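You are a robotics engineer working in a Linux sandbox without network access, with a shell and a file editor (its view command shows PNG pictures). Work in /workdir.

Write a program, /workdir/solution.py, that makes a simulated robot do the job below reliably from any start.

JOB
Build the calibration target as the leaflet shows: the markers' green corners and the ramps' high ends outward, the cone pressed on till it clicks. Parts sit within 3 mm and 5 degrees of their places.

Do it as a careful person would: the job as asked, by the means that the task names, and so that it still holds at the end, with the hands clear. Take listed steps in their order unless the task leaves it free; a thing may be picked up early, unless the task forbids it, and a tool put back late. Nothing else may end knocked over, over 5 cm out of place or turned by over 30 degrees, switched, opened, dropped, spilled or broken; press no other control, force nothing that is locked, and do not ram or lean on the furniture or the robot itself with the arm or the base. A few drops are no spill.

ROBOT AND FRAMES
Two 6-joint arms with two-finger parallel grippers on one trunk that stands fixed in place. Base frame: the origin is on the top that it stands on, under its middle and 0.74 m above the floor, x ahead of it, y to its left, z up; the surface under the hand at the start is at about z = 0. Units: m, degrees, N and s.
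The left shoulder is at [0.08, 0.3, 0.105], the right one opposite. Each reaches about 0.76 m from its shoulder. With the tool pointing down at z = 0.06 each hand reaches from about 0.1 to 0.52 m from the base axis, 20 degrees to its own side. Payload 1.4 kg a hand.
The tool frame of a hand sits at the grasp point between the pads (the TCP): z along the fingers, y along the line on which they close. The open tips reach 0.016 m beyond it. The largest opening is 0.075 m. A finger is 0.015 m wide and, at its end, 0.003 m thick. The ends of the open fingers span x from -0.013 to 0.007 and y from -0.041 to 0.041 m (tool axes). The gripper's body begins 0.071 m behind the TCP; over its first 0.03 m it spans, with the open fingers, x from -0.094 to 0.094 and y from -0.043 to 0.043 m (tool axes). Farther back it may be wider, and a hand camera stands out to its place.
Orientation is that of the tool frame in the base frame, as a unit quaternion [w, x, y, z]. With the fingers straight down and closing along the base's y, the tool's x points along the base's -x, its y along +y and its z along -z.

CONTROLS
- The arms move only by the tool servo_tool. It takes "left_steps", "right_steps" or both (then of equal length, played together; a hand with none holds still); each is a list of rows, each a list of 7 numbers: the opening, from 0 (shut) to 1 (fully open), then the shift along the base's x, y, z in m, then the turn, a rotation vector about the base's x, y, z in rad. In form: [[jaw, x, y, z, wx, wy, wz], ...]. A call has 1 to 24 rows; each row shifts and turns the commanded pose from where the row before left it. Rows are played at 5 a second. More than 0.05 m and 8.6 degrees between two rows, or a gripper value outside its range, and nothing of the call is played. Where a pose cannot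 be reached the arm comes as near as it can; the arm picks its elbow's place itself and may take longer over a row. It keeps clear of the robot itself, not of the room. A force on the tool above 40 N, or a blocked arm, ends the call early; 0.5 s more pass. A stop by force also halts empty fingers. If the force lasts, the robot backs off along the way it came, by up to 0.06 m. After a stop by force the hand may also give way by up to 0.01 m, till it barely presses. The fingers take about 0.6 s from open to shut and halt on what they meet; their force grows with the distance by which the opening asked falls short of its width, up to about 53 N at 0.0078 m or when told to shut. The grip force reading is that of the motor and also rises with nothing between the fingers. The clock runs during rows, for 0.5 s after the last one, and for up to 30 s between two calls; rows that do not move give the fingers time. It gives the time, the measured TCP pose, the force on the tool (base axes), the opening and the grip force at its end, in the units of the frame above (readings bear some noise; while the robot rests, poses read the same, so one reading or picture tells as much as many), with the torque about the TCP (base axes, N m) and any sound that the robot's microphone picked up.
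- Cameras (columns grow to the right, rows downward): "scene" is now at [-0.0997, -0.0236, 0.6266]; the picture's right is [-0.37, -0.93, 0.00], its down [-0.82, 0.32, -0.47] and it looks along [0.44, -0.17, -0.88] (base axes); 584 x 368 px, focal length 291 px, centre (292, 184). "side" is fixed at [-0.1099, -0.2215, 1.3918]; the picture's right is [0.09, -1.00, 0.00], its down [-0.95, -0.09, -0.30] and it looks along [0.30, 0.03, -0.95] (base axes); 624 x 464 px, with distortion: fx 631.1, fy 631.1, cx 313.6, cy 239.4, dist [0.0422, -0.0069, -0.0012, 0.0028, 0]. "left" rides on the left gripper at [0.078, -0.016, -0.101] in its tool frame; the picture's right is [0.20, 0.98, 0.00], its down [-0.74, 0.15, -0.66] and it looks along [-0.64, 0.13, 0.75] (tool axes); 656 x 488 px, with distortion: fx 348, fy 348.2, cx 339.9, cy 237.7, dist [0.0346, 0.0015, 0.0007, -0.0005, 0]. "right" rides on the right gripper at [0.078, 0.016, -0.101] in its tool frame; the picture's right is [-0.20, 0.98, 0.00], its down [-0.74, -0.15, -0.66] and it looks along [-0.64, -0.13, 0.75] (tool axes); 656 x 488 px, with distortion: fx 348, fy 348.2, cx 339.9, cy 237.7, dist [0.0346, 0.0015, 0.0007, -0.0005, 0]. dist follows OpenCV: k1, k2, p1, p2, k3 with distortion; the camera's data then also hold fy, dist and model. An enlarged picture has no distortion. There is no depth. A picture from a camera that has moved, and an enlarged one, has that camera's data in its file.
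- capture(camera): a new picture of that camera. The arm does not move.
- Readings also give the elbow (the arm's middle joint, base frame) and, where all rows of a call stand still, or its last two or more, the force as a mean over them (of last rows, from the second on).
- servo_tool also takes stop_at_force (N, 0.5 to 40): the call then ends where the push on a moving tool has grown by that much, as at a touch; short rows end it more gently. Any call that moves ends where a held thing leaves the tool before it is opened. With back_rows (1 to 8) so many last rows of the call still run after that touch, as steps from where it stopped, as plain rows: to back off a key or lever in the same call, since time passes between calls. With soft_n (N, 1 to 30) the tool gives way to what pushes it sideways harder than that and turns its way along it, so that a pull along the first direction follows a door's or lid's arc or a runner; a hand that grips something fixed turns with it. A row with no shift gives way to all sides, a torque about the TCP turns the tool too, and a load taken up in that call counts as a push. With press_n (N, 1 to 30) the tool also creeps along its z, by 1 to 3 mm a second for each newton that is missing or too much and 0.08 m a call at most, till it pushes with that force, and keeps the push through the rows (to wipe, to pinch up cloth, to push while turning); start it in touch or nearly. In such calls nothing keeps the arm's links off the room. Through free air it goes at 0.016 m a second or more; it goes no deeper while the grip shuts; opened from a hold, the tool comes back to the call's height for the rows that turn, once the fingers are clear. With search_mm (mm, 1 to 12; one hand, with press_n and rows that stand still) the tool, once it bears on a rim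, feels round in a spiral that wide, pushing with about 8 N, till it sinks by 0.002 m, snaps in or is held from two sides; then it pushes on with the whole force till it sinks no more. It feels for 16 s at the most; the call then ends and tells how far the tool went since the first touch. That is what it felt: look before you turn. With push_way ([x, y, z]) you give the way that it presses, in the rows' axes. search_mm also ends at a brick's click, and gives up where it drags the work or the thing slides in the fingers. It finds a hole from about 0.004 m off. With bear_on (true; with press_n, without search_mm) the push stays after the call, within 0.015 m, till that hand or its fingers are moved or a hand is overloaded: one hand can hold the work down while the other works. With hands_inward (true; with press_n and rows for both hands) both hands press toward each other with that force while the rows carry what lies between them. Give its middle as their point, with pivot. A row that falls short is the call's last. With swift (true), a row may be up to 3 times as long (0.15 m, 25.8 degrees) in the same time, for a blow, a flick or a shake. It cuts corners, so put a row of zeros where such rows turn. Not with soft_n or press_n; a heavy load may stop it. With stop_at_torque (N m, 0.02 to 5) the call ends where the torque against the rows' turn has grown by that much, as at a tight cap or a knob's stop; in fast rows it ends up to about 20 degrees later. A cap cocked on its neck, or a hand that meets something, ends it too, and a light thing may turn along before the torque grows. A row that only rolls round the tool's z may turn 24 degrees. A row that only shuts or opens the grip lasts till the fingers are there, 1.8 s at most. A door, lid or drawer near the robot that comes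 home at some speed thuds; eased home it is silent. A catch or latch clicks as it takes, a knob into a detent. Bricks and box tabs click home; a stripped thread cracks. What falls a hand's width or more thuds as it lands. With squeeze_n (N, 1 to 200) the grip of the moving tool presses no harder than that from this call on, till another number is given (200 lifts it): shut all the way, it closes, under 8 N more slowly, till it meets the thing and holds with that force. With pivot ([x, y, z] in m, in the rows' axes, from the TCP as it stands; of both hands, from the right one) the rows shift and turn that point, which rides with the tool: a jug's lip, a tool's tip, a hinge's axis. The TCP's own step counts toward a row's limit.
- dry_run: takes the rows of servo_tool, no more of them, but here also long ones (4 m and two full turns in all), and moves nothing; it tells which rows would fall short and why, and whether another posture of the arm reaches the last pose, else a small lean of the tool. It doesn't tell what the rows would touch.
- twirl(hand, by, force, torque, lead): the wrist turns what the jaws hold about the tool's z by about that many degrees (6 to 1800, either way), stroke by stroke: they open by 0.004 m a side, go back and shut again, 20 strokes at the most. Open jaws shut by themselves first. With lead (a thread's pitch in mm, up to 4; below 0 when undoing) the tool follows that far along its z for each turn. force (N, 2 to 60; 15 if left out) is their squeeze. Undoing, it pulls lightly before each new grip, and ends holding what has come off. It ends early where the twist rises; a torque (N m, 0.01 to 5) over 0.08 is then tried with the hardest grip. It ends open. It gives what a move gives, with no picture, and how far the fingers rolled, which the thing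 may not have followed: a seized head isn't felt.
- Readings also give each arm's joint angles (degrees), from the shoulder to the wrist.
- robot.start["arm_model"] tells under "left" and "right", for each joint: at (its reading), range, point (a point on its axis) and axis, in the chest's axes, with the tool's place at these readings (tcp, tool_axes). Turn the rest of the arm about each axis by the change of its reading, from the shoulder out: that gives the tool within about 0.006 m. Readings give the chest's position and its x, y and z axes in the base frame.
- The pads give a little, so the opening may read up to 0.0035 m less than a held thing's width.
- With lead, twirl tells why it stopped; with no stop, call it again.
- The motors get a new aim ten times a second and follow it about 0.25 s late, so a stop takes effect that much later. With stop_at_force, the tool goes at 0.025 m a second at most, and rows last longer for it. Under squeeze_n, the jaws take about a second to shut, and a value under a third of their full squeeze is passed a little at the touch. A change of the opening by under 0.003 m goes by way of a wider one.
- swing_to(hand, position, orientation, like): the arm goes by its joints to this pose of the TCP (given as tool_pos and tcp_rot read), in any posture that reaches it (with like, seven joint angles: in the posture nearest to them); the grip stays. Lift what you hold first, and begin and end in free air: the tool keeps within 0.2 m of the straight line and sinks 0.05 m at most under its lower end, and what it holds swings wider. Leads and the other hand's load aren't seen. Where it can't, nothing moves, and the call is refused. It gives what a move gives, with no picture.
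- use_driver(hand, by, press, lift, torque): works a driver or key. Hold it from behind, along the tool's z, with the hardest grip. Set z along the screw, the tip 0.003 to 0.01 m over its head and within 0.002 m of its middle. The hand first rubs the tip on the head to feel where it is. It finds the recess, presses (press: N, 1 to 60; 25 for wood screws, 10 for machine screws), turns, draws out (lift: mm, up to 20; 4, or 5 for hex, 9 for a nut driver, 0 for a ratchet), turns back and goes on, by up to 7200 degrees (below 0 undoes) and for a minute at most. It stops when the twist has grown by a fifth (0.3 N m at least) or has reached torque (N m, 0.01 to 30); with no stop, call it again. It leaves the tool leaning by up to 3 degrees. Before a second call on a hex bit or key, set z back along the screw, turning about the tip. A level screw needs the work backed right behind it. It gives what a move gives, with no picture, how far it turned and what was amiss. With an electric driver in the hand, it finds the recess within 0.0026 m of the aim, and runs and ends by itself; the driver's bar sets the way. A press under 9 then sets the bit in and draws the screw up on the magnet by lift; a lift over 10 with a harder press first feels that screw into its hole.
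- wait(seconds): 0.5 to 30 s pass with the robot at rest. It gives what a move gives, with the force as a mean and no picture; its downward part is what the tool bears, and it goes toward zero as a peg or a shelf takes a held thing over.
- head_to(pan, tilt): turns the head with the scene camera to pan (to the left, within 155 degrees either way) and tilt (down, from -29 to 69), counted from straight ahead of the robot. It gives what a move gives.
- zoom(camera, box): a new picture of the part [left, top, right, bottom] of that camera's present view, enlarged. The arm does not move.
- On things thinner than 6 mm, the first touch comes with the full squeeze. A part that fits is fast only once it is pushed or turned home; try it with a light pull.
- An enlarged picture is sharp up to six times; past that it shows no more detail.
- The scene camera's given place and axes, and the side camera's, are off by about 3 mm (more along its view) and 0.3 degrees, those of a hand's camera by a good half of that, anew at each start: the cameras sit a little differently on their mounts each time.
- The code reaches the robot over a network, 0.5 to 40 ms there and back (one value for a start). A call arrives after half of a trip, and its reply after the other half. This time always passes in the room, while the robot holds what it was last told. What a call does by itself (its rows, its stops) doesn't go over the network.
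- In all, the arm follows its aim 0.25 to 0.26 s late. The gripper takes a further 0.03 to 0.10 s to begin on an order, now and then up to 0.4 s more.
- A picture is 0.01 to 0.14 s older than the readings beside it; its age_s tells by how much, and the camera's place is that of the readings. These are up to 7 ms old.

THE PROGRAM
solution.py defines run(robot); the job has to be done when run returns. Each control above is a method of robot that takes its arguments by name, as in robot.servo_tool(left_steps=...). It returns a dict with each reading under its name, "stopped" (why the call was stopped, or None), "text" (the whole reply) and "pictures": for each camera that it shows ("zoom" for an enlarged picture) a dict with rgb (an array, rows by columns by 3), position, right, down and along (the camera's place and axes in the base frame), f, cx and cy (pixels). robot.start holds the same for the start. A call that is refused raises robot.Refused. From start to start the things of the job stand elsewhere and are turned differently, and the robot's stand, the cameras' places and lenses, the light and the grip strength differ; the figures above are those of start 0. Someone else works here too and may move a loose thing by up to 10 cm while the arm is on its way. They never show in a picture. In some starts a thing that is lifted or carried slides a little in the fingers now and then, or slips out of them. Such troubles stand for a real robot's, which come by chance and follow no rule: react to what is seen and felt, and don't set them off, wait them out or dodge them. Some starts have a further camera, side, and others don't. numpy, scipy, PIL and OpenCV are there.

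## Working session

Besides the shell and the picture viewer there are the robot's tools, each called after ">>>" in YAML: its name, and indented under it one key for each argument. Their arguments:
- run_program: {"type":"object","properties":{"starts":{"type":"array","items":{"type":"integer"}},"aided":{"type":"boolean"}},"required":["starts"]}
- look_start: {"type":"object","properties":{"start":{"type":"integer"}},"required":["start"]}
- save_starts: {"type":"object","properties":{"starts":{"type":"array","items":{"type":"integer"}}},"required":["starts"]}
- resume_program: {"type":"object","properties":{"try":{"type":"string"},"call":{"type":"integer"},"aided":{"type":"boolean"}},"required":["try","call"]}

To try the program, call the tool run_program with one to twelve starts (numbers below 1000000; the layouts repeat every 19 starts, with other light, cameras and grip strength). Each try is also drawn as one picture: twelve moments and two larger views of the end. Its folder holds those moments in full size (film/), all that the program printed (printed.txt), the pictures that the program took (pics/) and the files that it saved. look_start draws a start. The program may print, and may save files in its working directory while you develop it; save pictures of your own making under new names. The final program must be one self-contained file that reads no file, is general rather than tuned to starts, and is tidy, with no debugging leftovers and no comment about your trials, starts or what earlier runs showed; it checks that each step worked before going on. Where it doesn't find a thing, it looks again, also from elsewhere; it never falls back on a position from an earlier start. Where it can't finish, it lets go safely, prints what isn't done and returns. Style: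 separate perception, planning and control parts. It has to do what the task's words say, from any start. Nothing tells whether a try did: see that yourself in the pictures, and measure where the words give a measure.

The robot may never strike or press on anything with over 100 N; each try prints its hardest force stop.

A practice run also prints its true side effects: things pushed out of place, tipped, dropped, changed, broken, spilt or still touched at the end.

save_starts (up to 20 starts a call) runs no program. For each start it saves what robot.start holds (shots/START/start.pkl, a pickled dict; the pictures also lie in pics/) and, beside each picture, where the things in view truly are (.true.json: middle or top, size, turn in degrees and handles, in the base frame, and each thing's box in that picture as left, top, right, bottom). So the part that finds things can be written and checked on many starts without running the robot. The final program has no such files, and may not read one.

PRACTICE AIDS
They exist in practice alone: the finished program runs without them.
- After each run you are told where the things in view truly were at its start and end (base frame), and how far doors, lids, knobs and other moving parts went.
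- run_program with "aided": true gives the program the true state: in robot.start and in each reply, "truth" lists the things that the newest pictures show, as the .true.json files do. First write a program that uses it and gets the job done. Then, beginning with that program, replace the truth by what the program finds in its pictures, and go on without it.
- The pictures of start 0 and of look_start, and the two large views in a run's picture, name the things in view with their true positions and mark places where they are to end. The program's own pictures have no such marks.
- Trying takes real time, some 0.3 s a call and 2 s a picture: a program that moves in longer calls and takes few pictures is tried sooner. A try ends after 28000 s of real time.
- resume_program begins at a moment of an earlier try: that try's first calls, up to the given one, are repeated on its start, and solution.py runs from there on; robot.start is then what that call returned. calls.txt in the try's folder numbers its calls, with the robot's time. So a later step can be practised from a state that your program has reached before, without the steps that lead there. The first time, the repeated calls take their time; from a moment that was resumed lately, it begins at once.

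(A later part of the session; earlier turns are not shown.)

```bash
cd /workdir && cat src/35_calibration.py src/37_bench.py src/40_planning.py
```

```text
class Calibration:
    """Where a hand truly is at given joint angles: a Kalman filter on the arm's errors.

    Its state holds the joints' offsets, their sag under gravity, the arm's shift against the
    bench, the hand's offset on the wrist, and what is left over near the present posture.
    """

    OFFSETS, SAG, SHIFT, HAND, LOCAL = slice(0, 6), slice(6, 12), slice(12, 15), slice(15, 21), slice(21, 27)
    DEVIATIONS = np.r_[[2.2 * DEG] * 6, np.array([0.1, 5, 5, 12, 12, 0.1]) * DEG, [9 * MM] * 3,
                       [2 * MM] * 3, [0.3 * DEG] * 3, [1.2 * MM] * 3, [0.25 * DEG] * 3]

    def __init__(self, kinematics):
        self.kinematics = kinematics
        self.state, self.cov = np.zeros(27), np.diag(self.DEVIATIONS ** 2)
        self.fingers = np.eye(4)        # the fingers against their nominal place before the camera

    def sagging(self, angles, state):
        tool, points, axes = self.kinematics.chain(angles)
        weight = (tool[..., None, :3, 3] + points[..., 5:, :]) / 2
        return state[self.OFFSETS] + state[self.SAG] * np.cross(weight - points, axes)[..., 2]

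    def ends(self, state):
        """The errors at the base and at the hand."""
        hand, local = state[self.HAND], state[self.LOCAL]
        return state[self.SHIFT] + local[:3], pose_of(hand[:3], rot(hand[3:] + local[3:])) @ self.fingers

    def tool(self, angles, state=None):
        state = self.state if state is None else state
        shift, hand = self.ends(state)
        return shifted(self.kinematics.chain(angles + self.sagging(angles, state))[0] @ hand, shift)

    def solve(self, tools):
        shift, hand = self.ends(self.state)
        angles = true = self.kinematics.solve(shifted(tools, -shift) @ inverse(hand))
        for _ in range(3):
            angles = true - self.sagging(angles, self.state)
        return angles

    def forget(self, turn):
        """Lets the local error fade as the joints turn."""
        kept = np.ones(27)
        kept[self.LOCAL] = np.exp(-norm(turn) / (60 * DEG))
        self.state = kept * self.state
        self.cov = np.outer(kept, kept) * self.cov + np.diag((1 - kept ** 2) * self.DEVIATIONS ** 2)

    def sensitivity(self, angles, pivot):
        """How the state moves a point that rides with the hand (6 x 27)."""
        tool = self.tool(angles)
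        rider = inverse(tool) @ pose_of(pivot)
        return np.array([step_between(tool @ rider, self.tool(angles, self.state + change) @ rider) / 1e-5
                         for change in 1e-5 * np.eye(27)]).T

    def sight(self, angles, view, things, others, looseness, least):
        """Finds things in a hand camera's view, and learns from where they appear.

        `looseness` is the covariance of their own pose. Gives the things as they lie, or None
        if the match has less than the `least` quality.
        """
        pivot = things[0].centre
        rate = self.sensitivity(angles, pivot)
        total = rate @ self.cov @ rate.T + looseness
        match = locate(view, things, others, pivot, total, 12 if np.trace(total[:3, :3]) > (12 * MM) ** 2 else 3)
        note_match(view, things, others, pivot, match, total)  #D
        if quality(match) < least:
            return None
        surprise = np.linalg.solve(total, match.step)
        gain = self.cov @ rate.T @ np.linalg.inv(total)
        self.state = self.state - self.cov @ rate.T @ surprise
        self.cov = self.cov - gain @ (total - match.cov) @ gain.T
        return moved(things, looseness @ surprise, pivot)
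class Trouble(Exception):
    """A step did not work out; the bench has to be looked at anew."""


WORK_AREA = (0.12, 0.62), (-0.7, 0.3)
WIDE_AREA = (-0.04, 0.72), (-0.8, 0.42)
FOUND = 0.45            # the least quality of a match that counts as a find
SUSPECTED = 0.33        # and of one that is worth a closer look


def area_points(region, height=0.03):
    return np.array(list(itertools.product(*region, (0, height))))


class Bench:
    """What is known of the things on the table, as the head camera finds them."""

    def __init__(self, robot):
        self.camera = HeadCamera(robot)
        self.plate, self.trays, self.easels = None, [], []
        self.parts = []         # those that are neither seated nor in a hand
        self.seated = {}
        self.mirages = []       # finds that a closer look did not bear out
        self.first_view = None  # of the bench before anything was moved
        self.clicked = False    # whether the cone's catch holds

    @property
    def supports(self):
        return [self.plate] + self.trays if self.plate else []

    def things(self, *left_out):
        everything = self.supports + self.easels + self.parts + list(self.seated.values())
        return [thing for thing in everything if thing not in left_out]

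    def pose_in(self, seat):
        return self.plate.pose @ seat.on_plate

    def open_seats(self):
        return [seat for step in STEPS for seat in step if seat not in self.seated]

    def missing(self, kind, arms):
        return PART_KINDS.count(kind) - sum(thing.kind is kind for thing in self.things() + arms)

    def sits_in(self, seat, part):
        if seat.kind is part.kind is CONE:
            return self.clicked and lies_at(part, self.pose_in(seat), 8 * MM, 10 * DEG)
        return seat.kind is part.kind and lies_at(part, self.pose_in(seat))

    def tick_off(self, part):
        """Counts a part as seated if it sits in one of its seats; tells whether it does."""
        for seat in self.open_seats():
            if self.sits_in(seat, part):
                self.parts.remove(part)
                self.seated[seat] = Thing(part.kind, self.pose_in(seat))
                return True
        return False

    def reopen(self, seat, pose):
        del self.seated[seat]
        self.parts.append(Thing(seat.kind, pose, astray=True, leaning=True))

    def doubt(self, part):
        """Forgets a part that a closer look did not bear out."""
        self.parts.remove(part)
        if part.astray:
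            self.mirages.append(part)

    def hear(self, sounds):
        """Follows the cone's catch, which snaps as it takes and pops as it lets go."""
        for sound in re.findall("snap|click|pop", sounds):
            self.clicked = sound != "pop"
        for seat in [seat for seat in self.seated if seat.kind is CONE and not self.clicked]:
            self.reopen(seat, self.pose_in(seat))

    def find_fixtures(self, view, whole, arms):
        """Finds the plate, the leaflet's easel and the trays."""
        def find(source, kind, region, known):
            found = search(source, kind, region, [], known)
            note("search", kind.name, [(t.pose[:3, 3], quality(m)) for t, m in found[:2]])  #D
            return [thing for thing, match in found[:1] if quality(match) > FOUND]

        for plate, _ in [] if self.plate else search(view, PLATE, WORK_AREA, [], arms)[:1]:
            self.camera.level_on(view, plate, arms)
            plate, match = settle(view, plate, arms, 3 * MM)
            note("plate quality", quality(match))  #D
            self.plate, whole.pose = plate if quality(match) > FOUND else None, view.pose
        if not self.plate:
            raise Trouble("the base plate is not in sight")
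        self.easels = find(whole, LEAFLET, ((0.3, 0.7), (-0.6, 0.3)), arms + [self.plate]) or self.easels
        for kind in TRAYS:
            if all(tray.kind is not kind for tray in self.trays):
                self.trays += find(view, kind, WORK_AREA, arms + self.supports + self.easels)

    def check_parts(self, view, arms):
        """Forgets the parts that are no longer where they were."""
        for seat, part in list(self.seated.items()):
            covered = any(other.lies_over(seat) for other in self.seated)
            found, match = settle(view, part, self.things(part) + arms, 1.5 * MM)
            note("seated?", seat.name, quality(match), match.seen, np.divide(misplacement(found, self.pose_in(seat)), (MM, DEG)))  #D
            if not covered and (quality(match) < 0.8 * FOUND or not self.sits_in(seat, found)):
                self.reopen(seat, found.pose)
        parts, self.parts = self.parts, []
        for k, part in enumerate(parts):
            others = self.things() + parts[k + 1:] + arms
            found, match = settle(view, part, others, 2 * MM)
            if quality(match) > FOUND:
                self.add_part(found, view, others)

    def add_part(self, part, view, others):
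        part.sightings.append((view, others))
        self.parts.append(part)

    def trust(self, thing, match):
        """The credit of a find, less for each time that a closer look found nothing there."""
        refuted = sum(other.kind is thing.kind and norm(other.centre - thing.centre) < 20 * MM for other in self.mirages)
        return credit(thing, match) * 0.75 ** refuted

    def find_parts(self, view, arms, kind, astray):
        """Searches a view for the missing parts of a kind, standing upright or `astray`."""
        if (missing := self.missing(kind, arms)) <= 0:
            return
        region, least = (WIDE_AREA, SUSPECTED) if astray else (WORK_AREA, FOUND)
        others, chosen = self.things(*self.supports) + arms, []
        found = search(view, kind, region, self.supports, others, missing, astray)
        note("search", kind.name, astray, [(t.centre, t.pose[2, :3], quality(m)) for t, m in found[:missing + 2]])  #D
        for thing, match in sorted(found, key=lambda find: -self.trust(*find)):
            if self.trust(thing, match) > least and all(norm(thing.centre - other.centre) > 25 * MM for other in chosen):
                chosen.append(Thing(kind, thing.pose, astray or bool(self.first_view), thing.leaning))
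        for thing in chosen[:missing]:
            self.add_part(thing, view, self.supports + others)

    def survey(self, arms):
        """Looks over the bench; `arms` are the things of the robot that hide parts of it."""
        if not self.plate:
            self.camera.turn_to(area_points(WORK_AREA).mean(0))
        whole = self.camera.overview()
        view = self.camera.look(area_points(WORK_AREA), 0.75 * MM)
        self.find_fixtures(view, whole, arms)
        self.check_parts(view, arms)
        if self.first_view:
            view.compare(self.first_view)
        for astray, kind in itertools.product((False, True) if self.first_view else (False,), SEARCH_ORDER):
            self.find_parts(view, arms, kind, astray)
        self.first_view = self.first_view or view
        note_view(view, self.things(), "survey")  #D
        note_bench(self)  #D
# ======================================================================================
# Planning: grasps, and paths that keep clear of the things
# ======================================================================================

YAWS = np.arange(0, 360, 15) * DEG
TILTS = np.arange(-175, 181, 5) * DEG
GAP = 6 * MM            # between an open finger and the part
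HOVER = 35 * MM         # how far above its goal a hand stops to look
REGRASP = 8             # the cost of putting a part down on its way
AWKWARD = 14            # a plan that costs more is worth that
DESPERATE = 65          # the cost of a grasp with no plan beyond it

# How an arm takes a part: the tool's pose in the part's frame, how wide the fingers open, and the
# least width at which they have to stop.
Plan = namedtuple("Plan", "cost arm part grasp opening least")


class Terrain:
    """The things as a map of heights; whatever clears it can also rise straight up."""

    CELL, CORNER, SIZE = 2 * MM, (-0.35, -0.95), (600, 900)
    MARGINS = np.array([2, 4, 8, 12, 20]) * MM

    def __init__(self, things):
        heights = np.zeros(self.SIZE, np.float32)
        for thing in things:
            for solid in thing.kind.solids:
                rows, columns = self.cells(apply(thing.pose, solid.corners))
                window = np.s_[rows.min():rows.max() + 1, columns.min():columns.max() + 1]
                xy = np.moveaxis(np.mgrid[window], 0, -1) * self.CELL + self.CORNER
                heights[window] = np.maximum(heights[window], solid.top(xy, thing.pose))
        self.layers = [cv2.dilate(heights, cv2.getStructuringElement(cv2.MORPH_ELLIPSE, (size, size)))
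                       for size in 2 * np.int32(self.MARGINS / self.CELL + 0.5) + 1]

    def cells(self, points):
        return tuple(((points[..., k] - self.CORNER[k]) / self.CELL + 0.5).clip(0, self.SIZE[k] - 1).astype(np.int32)
                     for k in (0, 1))

    def room_around(self, points):
        """How far the table is free around points."""
        return self.CELL * cv2.distanceTransform(np.uint8(self.layers[0] == 0), cv2.DIST_L2, 5)[self.cells(points)]

    def clearance(self, tools, points, landing=False):
        """For each tool pose, how many of the margins its points keep.

        When `landing`, the fingertips need no margin beneath them.
        """
        share = np.clip((TIP - 3 * MM - points[:, 2]) / (80 * MM), 0, 1) if landing else np.ones(len(points))
        placed = np.float32(points) @ np.float32(tools[:, :3, :3]).transpose(0, 2, 1) + np.float32(tools[:, None, :3, 3])
        tool, point = np.nonzero(placed[..., 2] < self.layers[-1][self.cells(placed)] + self.MARGINS[-1])
        close, kept = placed[tool, point], np.full(len(tools), len(self.MARGINS))
        cells = self.cells(close)
        for layer, margin in zip(self.layers, self.MARGINS):
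            kept[tool[close[:, 2] < layer[cells] + margin * share[point] + 0.5 * MM]] -= 1
        return kept


def hand_turns(tilts):
    return rot(YAWS[:, None] * EZ) @ rot(-tilts[:, None, None] * EY) @ DOWN


@functools.lru_cache(None)
def grasps_for(grip):
    """Tool poses in a part's frame, by tilt and yaw."""
    tilts = TILTS[np.abs(TILTS) <= grip.tilt]
    reach = (grip.height - grip.floor - 6.5 * MM * np.abs(np.sin(tilts))) / np.abs(np.cos(tilts))
    reach = np.clip(reach, -MM, grip.reach)
    contact = np.c_[-reach / 5, 0 * reach, TIP - reach]
    turns = hand_turns(tilts)[:, np.isin(np.round(YAWS / DEG), grip.yaws or range(360))]
    return pose_of(grip.height * EZ - (turns @ contact[:, None, :, None])[..., 0], turns)


def landing_costs(arm, terrain, tools, opening, rise, focus=TIP):
    """How awkward tool poses are: how the hand leans, how cramped the arm is there and `rise`
    above, and how closely the camera's view of the point `focus` ahead passes other things."""
    costs = np.full(tools.shape[:-2], np.inf)
    points = arm.shape.points(opening)
    lowest = (tools[..., 2, :3] @ points[::8].T).min(-1) + tools[..., 2, 3]
    usable = (tools[..., 2, 2] < -0.2) & (np.abs(tools[..., 2, 1]) < 0.5) & (lowest > 0)
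    if usable.any():
        tools = tools[usable]
        angles = arm.model.solve(np.stack([tools, shifted(tools, rise * EZ)]))
        room = arm.kinematics.room(angles).min(0) / DEG
        posture = np.interp(room, [0, 2.5, 5, 10, 20, 40], [25, 4, 1.8, 0.7, 0.25, 0], left=np.inf)
        posture += 0.2 * angles[0, :, 5] ** 2 + 40 * tools[:, 2, 1] ** 2 + (np.arccos(-tools[:, 2, 2].clip(-1)) / (28 * DEG)) ** 2
        for balked in arm.balked:
            posture += 20 * (norm(tools[:, :3, 3] - balked[:3, 3]) < 20 * MM) * (tools[:, :3, 0] @ balked[:3, 0] > 0.9)
        kept = terrain.clearance(tools[room >= 0], points, landing=True)
        in_sight = terrain.clearance(tools[room >= 0], np.linspace(focus * EZ, arm.shape.camera, 30)[9:])
        posture[room >= 0] += np.array([np.inf, 16, 6, 2, 0.6, 0])[kept] + np.array([8, 7, 5, 3, 1, 0])[in_sight]
        costs[usable] = posture
    return costs


def lookout(arm, terrain, point):
    """The best tool pose from which to look at a point, and its cost."""
    options = []
    for distance in np.array([60, 90, 130]) * MM:
        tools = pose_of(point, hand_turns(np.arange(-20, 51, 10) * DEG)).reshape(-1, 4, 4) @ pose_of(-distance * EZ)
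        costs = landing_costs(arm, terrain, tools, FULL_OPENING, 0, distance) + distance / (30 * MM)
        options.append((costs.min(), tools[costs.argmin()]))
    return min(options, key=lambda option: option[0])


def pinches(arm, terrain, part, gap=4 * MM):
    """Plans to pinch a hemmed-in part by any of its pieces, only to get it into the open."""
    turns = hand_turns(np.arange(-40, 41, 10) * DEG)
    for solid in part.kind.solids + [Solid(part.kind.corners)]:
        centre, closings = apply(part.pose, solid.balance()), turns[0, :, :, 1]
        corners = apply(part.pose, solid.corners) - centre
        tips = pose_of(np.outer([-0.35, 0.05, 0.3, 0.6], EZ) * corners[:, 2].max() - TIP * EZ)
        spans = corners @ closings.T
        widths = np.ptp(spans, axis=0)
        before, after = np.roll(widths, 1), np.roll(widths, -1)
        steady = (widths < np.minimum(before, after)) | (np.abs(after - before) < 0.08 * widths)
        for k in np.flatnonzero(steady & (widths > 8 * MM) & (widths < FULL_OPENING - 2 * gap)):
            tools = pose_of(centre + closings[k] * (spans[:, k].max() - widths[k] / 2), turns[:, k, None]) @ tips
            opening, squint = widths[k] + 2 * gap, np.log(widths[k] / widths.min())
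            costs = landing_costs(arm, terrain, tools, opening, HOVER) + [20, 8, 3, 0] + 20 * squint + DESPERATE
            grasp = inverse(part.pose) @ tools.reshape(-1, 4, 4)[costs.argmin()]
            yield Plan(costs.min(), arm, part, grasp, opening, EMPTY)


def stops_for(kind, goal, terrain):
    """Where a part can be put down to be taken anew: on the free table, or turned in its seat.

    A stop is a list: the pose in which the part rests, and any from which it tips into that one.
    """
    ways = [[pose_of(rotation=rot(yaw * EZ)) @ pose for pose in [rest, *kind.brinks(rest)]]
            for rest in kind.rests(12)[:1 if kind in DISCS else None]
            for yaw in (YAWS[::2] if kind.symmetry or rest[2, 2] < 0.99 else [0]) if rest[2, 2] > -0.7]
    spots = np.array(list(itertools.product(np.arange(0.15, 0.46, 0.03), np.arange(-0.6, 0.25, 0.03), [0])))
    spots = scattered(spots[terrain.room_around(spots) > kind.radius + 25 * MM], 40)
    few = scattered(spots, 9)
    stops = [[shifted(pose, spot) for pose in way] for way in ways
             for spot in (spots if way[0][2, 2] > 0.99 and not kind.symmetry else few)]
    return stops + [[goal @ pose_of(rotation=rot(yaw * EZ))] for yaw in YAWS[6::6] if kind.symmetry]


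def scattered(points, count):
    """So many of the points, spread evenly over the area that they cover."""
    centres = kmeans2(points, thinned(points, count), minit="matrix")[0] if len(points) > count else points
    return points[[norm(points - centre).argmin() for centre in centres]]


class Route:
    """The ways for a part to get to its goal: directly, or put down and taken anew at stops."""

    def __init__(self, terrains, kind, goal, stops=()):
        self.terrains, self.kind, self.poses = terrains, kind, [goal, *itertools.chain(*stops)]
        self.rises = [kind.depth + 15 * MM] + [HOVER] * (len(self.poses) - 1)
        self.setting = {}
        for arm, grip in itertools.product(terrains, kind.holds):
            costs = np.array([self.costs(arm, grip, pose, rise) for pose, rise in zip(self.poses, self.rises)])
            self.setting[arm, grip] = costs if kind.symmetry else costs.min(2, keepdims=True)
        tipping = np.hstack([[0]] + [range(len(stop)) for stop in stops])
        self.remaining = np.r_[0, np.full(len(self.poses) - 1, np.inf)]
        for costs in list(self.setting.values()) * 4:
            from_rest = (costs + self.onward(costs)).min((1, 2))[np.arange(len(tipping)) - tipping]
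            self.remaining = np.minimum(self.remaining, from_rest + REGRASP * (1 + tipping / 2))

    def costs(self, arm, grip, pose, rise):
        """The costs of holding the part so at a pose; a kind's first holds are the firmest."""
        tools = pose @ grasps_for(grip)
        return landing_costs(arm, self.terrains[arm], tools, grip.width + 2 * GAP, rise) + self.kind.holds.index(grip)

    def onward(self, costs):
        """For each grasp, the cost of the cheapest way on from holding the part so."""
        return (costs + self.remaining[:, None, None]).min(0)

    def taking(self, part):
        """The plan for taking the part as it lies."""
        plans = []
        for (arm, grip), setting in self.setting.items():
            totals = (self.costs(arm, grip, part.pose, HOVER) + self.onward(setting)).ravel()
            grasp = grasps_for(grip).reshape(-1, 4, 4)[totals.argmin()]
            plans.append(Plan(totals.min(), arm, part, grasp, grip.width + 2 * GAP, grip.width - 5 * MM))
        return min(plans, key=lambda plan: plan.cost)

    def landing(self, arm):
        """Where an arm best sets down the part as it lies in its fingers: the cost and the pose."""
        spins = pose_of(rotation=rot(YAWS[:1 if self.kind.symmetry else None, None] * EZ))
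        options = []
        for pose, rise, remaining in zip(self.poses, self.rises, self.remaining):
            tools = shifted(pose @ spins @ inverse(arm.held.pose), 3 * MM * EZ)
            costs = landing_costs(arm, self.terrains[arm], tools, arm.width + GAP, rise - 10 * MM) + remaining
            options.append((costs.min(), pose @ spins[costs.argmin()]))
        return min(options, key=lambda option: option[0])


def ladder(arm, terrain, points, tool):
    """Joint angles that raise the tool rung by rung, leaning it outward where the wrist needs that."""
    rises, leans = np.arange(0, 0.26, 0.01), np.arange(0, 60, 1.5) * DEG
    outward = np.cross(unit((tool[:3, 3] - arm.kinematics.base) * [1, 1, 0]), EZ)
    tools = pose_of(tool[:3, 3] + rises[:, None, None] * EZ, rot(leans[:, None] * outward) @ tool[:3, :3])
    angles = arm.model.solve(tools)
    usable = arm.kinematics.room(angles) > 2 * DEG
    usable[0, 0] = True
    chosen = np.arange(len(rises)), usable.argmax(1)
    kept = terrain.clearance(tools[chosen], points)
    fine = usable.any(1) & ((kept >= min(3, kept[0])) | (chosen[1] == 0))
    return angles[chosen][np.logical_and.accumulate(fine)]


def between(start, end, spacing=2 * DEG):
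    return np.linspace(start, end, int(np.abs(end - start).max() / spacing) + 2)


def travel_path(arm, terrain, points, goal):
    """Joint angles that take the hand up, across at the lowest safe height, and down to a goal."""
    start = arm.tool
    up, down = [ladder(arm, terrain, points, tool) for tool in (start, goal)]
    drawn_in = np.array([0, -5, 95, 65, 90, 0]) * DEG
    options = []
    for detour, height in itertools.product((0, 0.5, 1), np.arange(min(start[2, 3], goal[2, 3]), 0.26, 0.01)):
        a, b = [rungs[:1 + max(0, round((height - tool[2, 3]) / 0.01))] for rungs, tool in ((up, start), (down, goal))]
        vias = [q + detour * (drawn_in - q) * [0, 1, 1, 1, 1, 0] for q in np.linspace(a[-1], b[-1], 6)[[1, 4]]]
        across = np.vstack([between(p, q) for p, q in zip([a[-1], *vias], [*vias, b[-1]])])
        kept = terrain.clearance(arm.model.tool(across), points)
        if kept.min() >= min(2, kept[0], kept[-1]):
            options.append((np.sum((len(Terrain.MARGINS) - kept) ** 3), np.vstack([a, across, b[::-1]])))
        if kept.min() == len(Terrain.MARGINS):
            note("path height", height, "detour", detour)  #D
            break
    if not options:
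        raise Trouble("there is no free path for the hand")
    note("tightness", min(option[0] for option in options))  #D
    return min(options, key=lambda option: option[0])[1]
```

```bash
cd /workdir && cat src/50_control.py src/60_job.py
```

```text
# ======================================================================================
# Control: moving soft joints precisely, and looking through a hand's camera
# ======================================================================================

BACKLASH = np.array([0.2, 0, 0, 0, 0.12, 0.05]) * DEG       # half of each joint's free play
RESOLUTION = np.array([0.04, 0.04, 0.04, 0.06, 0.08, 0.2]) * DEG


def tool_reading(reply, side):
    w, x, y, z = reply[side + "_tcp_rot"]
    return pose_of(reply[side + "_tool_pos"], Rotation.from_quat([x, y, z, w]).as_matrix())


class Friction:
    """Learns how far a joint stays behind its command: a bias, and a band against its direction.

    The first six states are the error of the commanded pose as this program has added it up.
    """

    def __init__(self):
        self.bias, self.band = np.zeros(6), np.array([0.22, 0.55, 0.47, 0.3, 0.3, 0.4]) * DEG
        self.cov = np.diag(np.r_[[0] * 6, [0.1 * DEG] * 6, [0.08 * DEG] * 6] ** 2)
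        self.lose_track(1.5 * MM, 0.4 * DEG)

    def lose_track(self, shift, turn):
        self.cov[:6, :6] += spread(shift, turn)

    def learn(self, jacobian, lag, directions, turn):
        """Takes in the lag of the joints that have a direction; gives the command's error."""
        drift = np.array([0.03, 0.1, 0.06, 0.04, 0.03, 0.03]) * DEG
        self.cov[6:, 6:] += np.diag(np.r_[drift, drift / 2] ** 2) * (0.05 + min(1, norm(turn) / (20 * DEG)))
        rate = np.c_[np.linalg.pinv(jacobian), np.eye(6), np.diag(directions)][directions != 0]
        surprise = np.clip(lag - self.bias - directions * self.band, -DEG, DEG)[directions != 0]
        gain = self.cov @ rate.T @ np.linalg.inv(rate @ self.cov @ rate.T + (0.18 * DEG) ** 2 * np.eye(len(rate)))
        self.cov = self.cov - gain @ rate @ self.cov
        error, bias, band = (gain @ surprise).reshape(3, 6)
        self.bias, self.band = self.bias + bias, np.clip(self.band + band, 0.1 * DEG, 1.2 * DEG)
        return error


class Arm:
    """One arm with its gripper and camera. Poses are true ones, in the frame of the bench."""

    def __init__(self, robot, side):
        self.robot, self.side = robot, side
        self.kinematics = Kinematics(robot.start["arm_model"][side], robot.start["chest position"])
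        self.model, self.friction = Calibration(self.kinematics), Friction()
        self.command = tool_reading(robot.start, side)
        self.mount = inverse(self.command) @ View(robot.start["pictures"][side]).pose
        self.shape = HandShape(self.mount[:3, 3])
        self.angles = self.kinematics.at        # of the links, beyond the joints' free play
        self.opening = FULL_OPENING             # as commanded
        self.held = None                        # the part in the fingers, in the tool frame
        self.balked = []                        # tool poses at which something went wrong
        self.read(robot.start)

    def read(self, reply):
        self.reply, self.width = reply, reply[self.side + "_grip_width"]
        self.motors = self.kinematics.solve(tool_reading(reply, self.side))
        angles = np.clip(self.angles, self.motors - BACKLASH, self.motors + BACKLASH)
        self.model.forget(angles - self.angles)
        self.angles = angles

    @property
    def tool(self):
        return self.model.tool(self.angles)

    def body(self, tool=None):
        return self.kinematics.body(self.kinematics.solve(self.tool if tool is None else tool))

    def points(self):
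        """Surface points of the hand and of what it holds, in the tool frame."""
        load = [apply(self.held.pose, self.held.kind.skin[::3, :3])] if self.held else []
        return np.vstack([self.shape.points(max(self.width, self.opening))] + load)

    @contextlib.contextmanager
    def trying(self, tool):
        """Remembers a tool pose if what is tried there ends in a setback."""
        self.balked.append(tool)
        yield
        self.balked.pop()

    # ---- moving

    def send(self, commands):
        """Plays commanded poses as rows, with more rows where a step is too long for one."""
        poses = [self.command]
        for command in commands:
            step = step_between(poses[-1], command)
            count = 1 + int(max(norm(step[:3]) / (48 * MM), norm(step[3:]) / (8.4 * DEG)))
            poses += list(stepped(poses[-1], np.linspace(0, step, count + 1)[1:]))
        rows = [[self.opening / FULL_OPENING, *step_between(a, b).tolist()] for a, b in zip(poses, poses[1:])]
        for first in range(0, len(rows), 24):
            self.read(self.robot.servo_tool(**{self.side + "_steps": rows[first:first + 24]}))
            self.command = poses[min(first + 24, len(rows))]
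            note_wrench(self)  #D
            if self.reply["stopped"] or "out of reach" in self.reply["text"]:
                note("TEXT", self.reply["text"][:400])  #D
                self.command = self.slack_command()
                self.friction.lose_track(4 * MM, DEG)
                raise Trouble(f"the {self.side} arm stopped short: {self.reply['stopped'] or 'out of reach'}")

    def follow(self, path, pace, free=True, push=0):
        """Takes the links along a path at `pace` metres a row, leading each joint by its friction.

        Friction is learned from moves in `free` air; `push` adds a last row that far downward.
        """
        start, commanded = self.motors, self.kinematics.solve(self.command)
        steps = [step_between(a, b) for a, b in itertools.pairwise(self.kinematics.chain(path)[0])]
        length = np.cumsum([0] + [max(norm(s[:3]) / pace, norm(s[3:]) / (6.5 * DEG)) + 1e-9 for s in steps])
        speeds = np.ones(int(length[-1]) + (3 if length[-1] > 1 else 1))
        speeds[[0, -1]] = 0.5, 0.25
        marks = np.r_[0, np.cumsum(speeds)] / speeds.sum() * length[-1]
        rows = np.stack([np.interp(marks, length, joint) for joint in path.T], 1)
        moving = np.ptp(rows, axis=0) > RESOLUTION
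        directions = np.sign(np.diff(rows, axis=0) + 1e-6 * (rows[-1] - rows[0])) * moving
        leading = rows[1:] + self.friction.bias + directions * (BACKLASH + self.friction.band)
        commands = list(self.kinematics.chain(np.where(moving, leading, commanded))[0])
        commands += [shifted(commands[-1], -push * EZ)]
        self.send(commands)
        note_move(self, path, directions[-1])  #D
        if free:
            lag = self.kinematics.solve(self.command) - self.motors
            error = self.friction.learn(self.kinematics.jacobian(self.motors), lag, directions[-1], self.motors - start)
            self.command = stepped(self.command, -error)

    def slide_to(self, goal, pace=12 * MM, **options):
        """Moves the tool in a straight line."""
        path = self.model.solve(stepped(self.tool, np.linspace(0, step_between(self.tool, goal), 9)))
        if self.kinematics.room(path[-1]) < -1.5 * DEG:
            raise Trouble("the pose is out of reach")
        self.follow(path - path[0] + self.angles, pace, **options)

    def rise(self, height, **options):
        self.slide_to(shifted(self.tool, height * EZ), **options)

    def travel(self, terrain, goal):
        self.follow(travel_path(self, terrain, self.points(), goal), 28 * MM)

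    def press(self, goal):
        """Presses down a few newtons harder, holding the tool in line with a pose."""
        step = 0.7 * step_between(self.tool, goal)
        step[2] = -4 * MM
        self.send([stepped(self.command, step)])

    @property
    def push(self):
        return self.reply[self.side + "_contact_force"][2]

    def slack_command(self):
        """The commanded pose at which the arm pushes nowhere."""
        return self.kinematics.chain(self.motors + self.friction.bias)[0]

    def relax(self, rows=2):
        self.send(stepped(self.command, np.linspace(0, step_between(self.command, self.slack_command()), rows + 1)[1:]))

    def set_jaws(self, opening):
        self.opening = min(opening, FULL_OPENING)
        self.relax(3)

    # ---- looking

    def look(self, points=None):
        """A picture from the hand's camera; with points, enlarged around them."""
        if points is None:
            view = View(self.robot.capture(camera=self.side)["pictures"][self.side])
            self.lens = view
        else:
            self.lens.pose = self.camera
            pixels = self.lens.project(points)
            size = self.lens.size * np.clip(1.15 * (np.ptp(pixels, axis=0) / self.lens.size).max(), 0.25, 0.9)
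            corner = np.clip((pixels.min(0) + pixels.max(0) - size) / 2, 0, self.lens.size - size)
            view = View(self.robot.zoom(camera=self.side, box=np.r_[corner, corner + size].tolist())["pictures"]["zoom"])
        note_rest(self, view)  #D
        view.pose = self.camera
        return view

    @property
    def camera(self):
        return self.tool @ inverse(self.model.fingers) @ self.mount

    def load(self):
        """What the hand holds, in the frame of the bench."""
        return Thing(self.held.kind, self.tool @ self.held.pose)

    def in_the_picture(self):
        return fingers_at(self.tool, self.width) + [Thing(PALM, self.tool)] + ([self.load()] if self.held else [])

    def sight(self, view, things, others, looseness=spread(0.05 * MM, 0.02 * DEG), least=0.3):
        found = self.model.sight(self.angles, view, things, others + self.in_the_picture(), looseness, least)
        view.pose = self.camera
        return found

    def find_fingers(self):
        """Measures where the open fingers are before the camera; gives the match's quality."""
        tool = self.tool
        fingers = fingers_at(tool, self.width)
        view = self.look(np.vstack([finger.contour(self.camera[:3, 3])[:, :3] for finger in fingers]))
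        match = locate(view, fingers, [], view.eye, spread(1.7 * MM, 0.17 * DEG))
        note_match(view, fingers, [], view.eye, match, match.cov)  #D
        return quality(match), self.model.fingers @ inverse(tool) @ motion(match.step, view.eye) @ tool

    def find_load(self, others, looseness):
        """Measures how the part lies in the fingers; gives the match and the part in the tool frame."""
        tool, load = self.tool, self.load()
        pivot, others = apply(tool, 8 * MM * EZ), others + fingers_at(tool, self.width)
        view = self.look(load.centre + (1.25 + looseness / 20) * (apply(load.pose, load.kind.corners) - load.centre))
        cov = spread(looseness * np.array([1, 0.3, 1]) * MM, looseness * np.array([0.5, 2, 0.5]) * DEG, tool[:3, :3])
        match = locate(view, [load], others, pivot, cov)
        note_match(view, [load], others, pivot, match, cov, tool[:3, :3])  #D
        return match, Thing(load.kind, inverse(tool) @ motion(match.step, pivot) @ load.pose)
# ======================================================================================
# The job: the leaflet's steps in their order, with a new look at the bench after each setback
# ======================================================================================

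PATIENCE = 36           # things to try for one seat
REPEATS = 6             # how often the same setback may come up there


class Job:
    def __init__(self, robot):
        self.setbacks = (Trouble, robot.Refused)
        self.bench = Bench(robot)
        self.arms = right, left = [Worker(robot, side, self.bench) for side in ("right", "left")]
        right.partner, left.partner = left, right
        self.landings = 0       # tries to set down the part that is held

    def survey(self):
        for arm in self.arms:
            if self.bench.plate:
                arm.recover()
            else:
                arm.draw_in()
            arm.park()
        self.bench.survey([arm.body() for arm in self.arms] + [arm.load() for arm in self.arms if arm.held])

    def parts_of(self, kind):
        return [part for part in self.bench.parts if part.kind is kind]

    def look_around(self, kind):
        """Searches the table through the hands' cameras for a part that the head does not see."""
        right, left = self.arms
        outlooks = [(right, azimuth, 0.2, 0.15, 0) for azimuth in (-90, -45, 0, 45)]
        outlooks += [(right, azimuth, 0.33, 0.15, 5) for azimuth in (70, 35, 0, -35)]
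        outlooks += [(left, azimuth, 0.25, 0.15, 0) for azimuth in (0, -40, -80)]
        for arm, *place in outlooks:
            self.ready(arm)
            with contextlib.suppress(Trouble):
                arm.travel(arm.terrain(), arm.pose_around(*place))
                view = arm.look_near(arm.tool[:3, 3])
                self.bench.find_parts(view, arm.in_the_picture() + arm.own_bulk(), kind, astray=True)
                note_view(view, self.bench.things(), "around")  #D
            if self.parts_of(kind):
                return
        raise Trouble(f"no {kind.name} is in sight")

    def inspect(self, part):
        """Has a close look at a part that lies astray, with the hand that gets the best view."""
        cost, tool, arm = min(((*lookout(arm, terrain, part.centre), arm) for arm, terrain in self.terrains().items()),
                              key=lambda option: option[0])
        note("INSPECT", part.kind.name, part.centre, arm.side, cost)  #D
        if not np.isfinite(cost):
            self.bench.doubt(part)
            raise Trouble(f"no hand gets near the {part.kind.name}")
        self.ready(arm)
        arm.opening = FULL_OPENING
        arm.travel(arm.terrain(), tool)
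        arm.identify(part)
        arm.spot(part, 3 * MM)
        self.bench.tick_off(part)

    def ready(self, arm):
        arm.partner.park()
        if not arm.calibrated:
            arm.calibrate()

    def terrains(self, left_out=None):
        return {arm: arm.terrain(left_out, arm.partner.parking) for arm in self.arms}

    def route(self, seat, part=None, relay=False):
        terrains, goal = self.terrains(part), self.bench.pose_in(seat)
        return Route(terrains, seat.kind, goal, stops_for(seat.kind, goal, terrains[self.arms[0]]) if relay else ())

    def choose(self, seats):
        """The plan for the first seat, with the part that leaves the best choice for the others."""
        parts = self.parts_of(seats[0].kind)
        parts = [part for part in parts if part.astray] or parts
        plans = [[self.route(seat, part).taking(part) for part in parts] for seat in seats if seat.kind is seats[0].kind]
        note("costs", [[plan.cost for plan in row] for row in plans])  #D
        order = min(itertools.permutations(range(len(parts))),
                    key=lambda picks: sum(min(row[k].cost, 2 * AWKWARD) for row, k in zip(plans, picks)))
        plan = plans[0][order[0]]
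        if plan.cost > AWKWARD:
            plan = self.route(seats[0], plan.part, relay=True).taking(plan.part)
        if plan.cost > DESPERATE:
            options = [pinches(arm, terrain, plan.part) for arm, terrain in self.terrains().items()]
            plan = min([plan, *itertools.chain(*options)], key=lambda option: option.cost)
        if not np.isfinite(plan.cost):
            raise Trouble(f"no grasp takes the {plan.part.kind.name} to its place")
        return plan

    def fetch(self, seats):
        plan = self.choose(seats)
        known = plan.arm.calibrated
        self.ready(plan.arm)
        note_plan(plan, seats[0])  #D
        with plan.arm.trying(plan.part.pose @ plan.grasp):
            if known and plan.arm.approach(plan) and not self.bench.tick_off(plan.part):
                plan.arm.take(plan)
        if plan.arm.held:
            self.landings = 0
            plan.arm.lift()

    def deliver(self, arm, seat):
        cost, goal = self.route(seat).landing(arm)
        if cost > AWKWARD:
            cost, goal = self.route(seat, relay=True).landing(arm)
        note("LANDING", cost, goal[:3, 3], goal[2, :3])  #D
        self.landings += 1
        if not np.isfinite(cost) or self.landings > 2:
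            arm.put_aside()
            raise Trouble(f"the {seat.kind.name} had to be put aside")
        if np.allclose(goal[:3, 3], self.bench.pose_in(seat)[:3, 3]):
            arm.set_down(goal, seat.kind.depth)
            arm.check_seat(arm.release(goal))
        else:
            with arm.trying(goal @ inverse(arm.held.pose)):
                arm.set_down(goal, 0)
            arm.release(goal)

    def advance(self):
        """Does the next thing for the first open seat."""
        seats = self.bench.open_seats()
        parts = self.parts_of(seats[0].kind)
        if carriers := [arm for arm in self.arms if arm.held]:
            self.deliver(carriers[0], next(seat for seat in seats if seat.kind is carriers[0].held.kind))
        elif vague := [part for part in parts if part.astray and not part.confirmed]:
            self.inspect(vague[0])
        elif parts:
            self.fetch(seats)
        else:
            self.look_around(seats[0].kind)

    def run(self):
        tries, surveyed = Counter(), False
        while max(tries.values(), default=0) < PATIENCE:
            progress = len(self.bench.seated)
            tries[progress] += 1
            try:
                if not surveyed or not self.bench.open_seats():
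                    self.survey()
                    surveyed = True
                if not self.bench.open_seats():
                    print("The target is built.")
                    return
                self.advance()
            except self.setbacks as setback:
                print("Setback:", setback)
                note("SETBACK", setback)  #D
                tries[progress, str(setback)] += PATIENCE / REPEATS
                surveyed = False
        self.give_up()

    def give_up(self):
        for arm in self.arms:
            with contextlib.suppress(*self.setbacks):
                arm.recover()
                if arm.held:
                    arm.put_aside()
                arm.park()
        print("Not done:", "; ".join(seat.name for seat in self.bench.open_seats()))


def run(robot):
    Job(robot).run()
```

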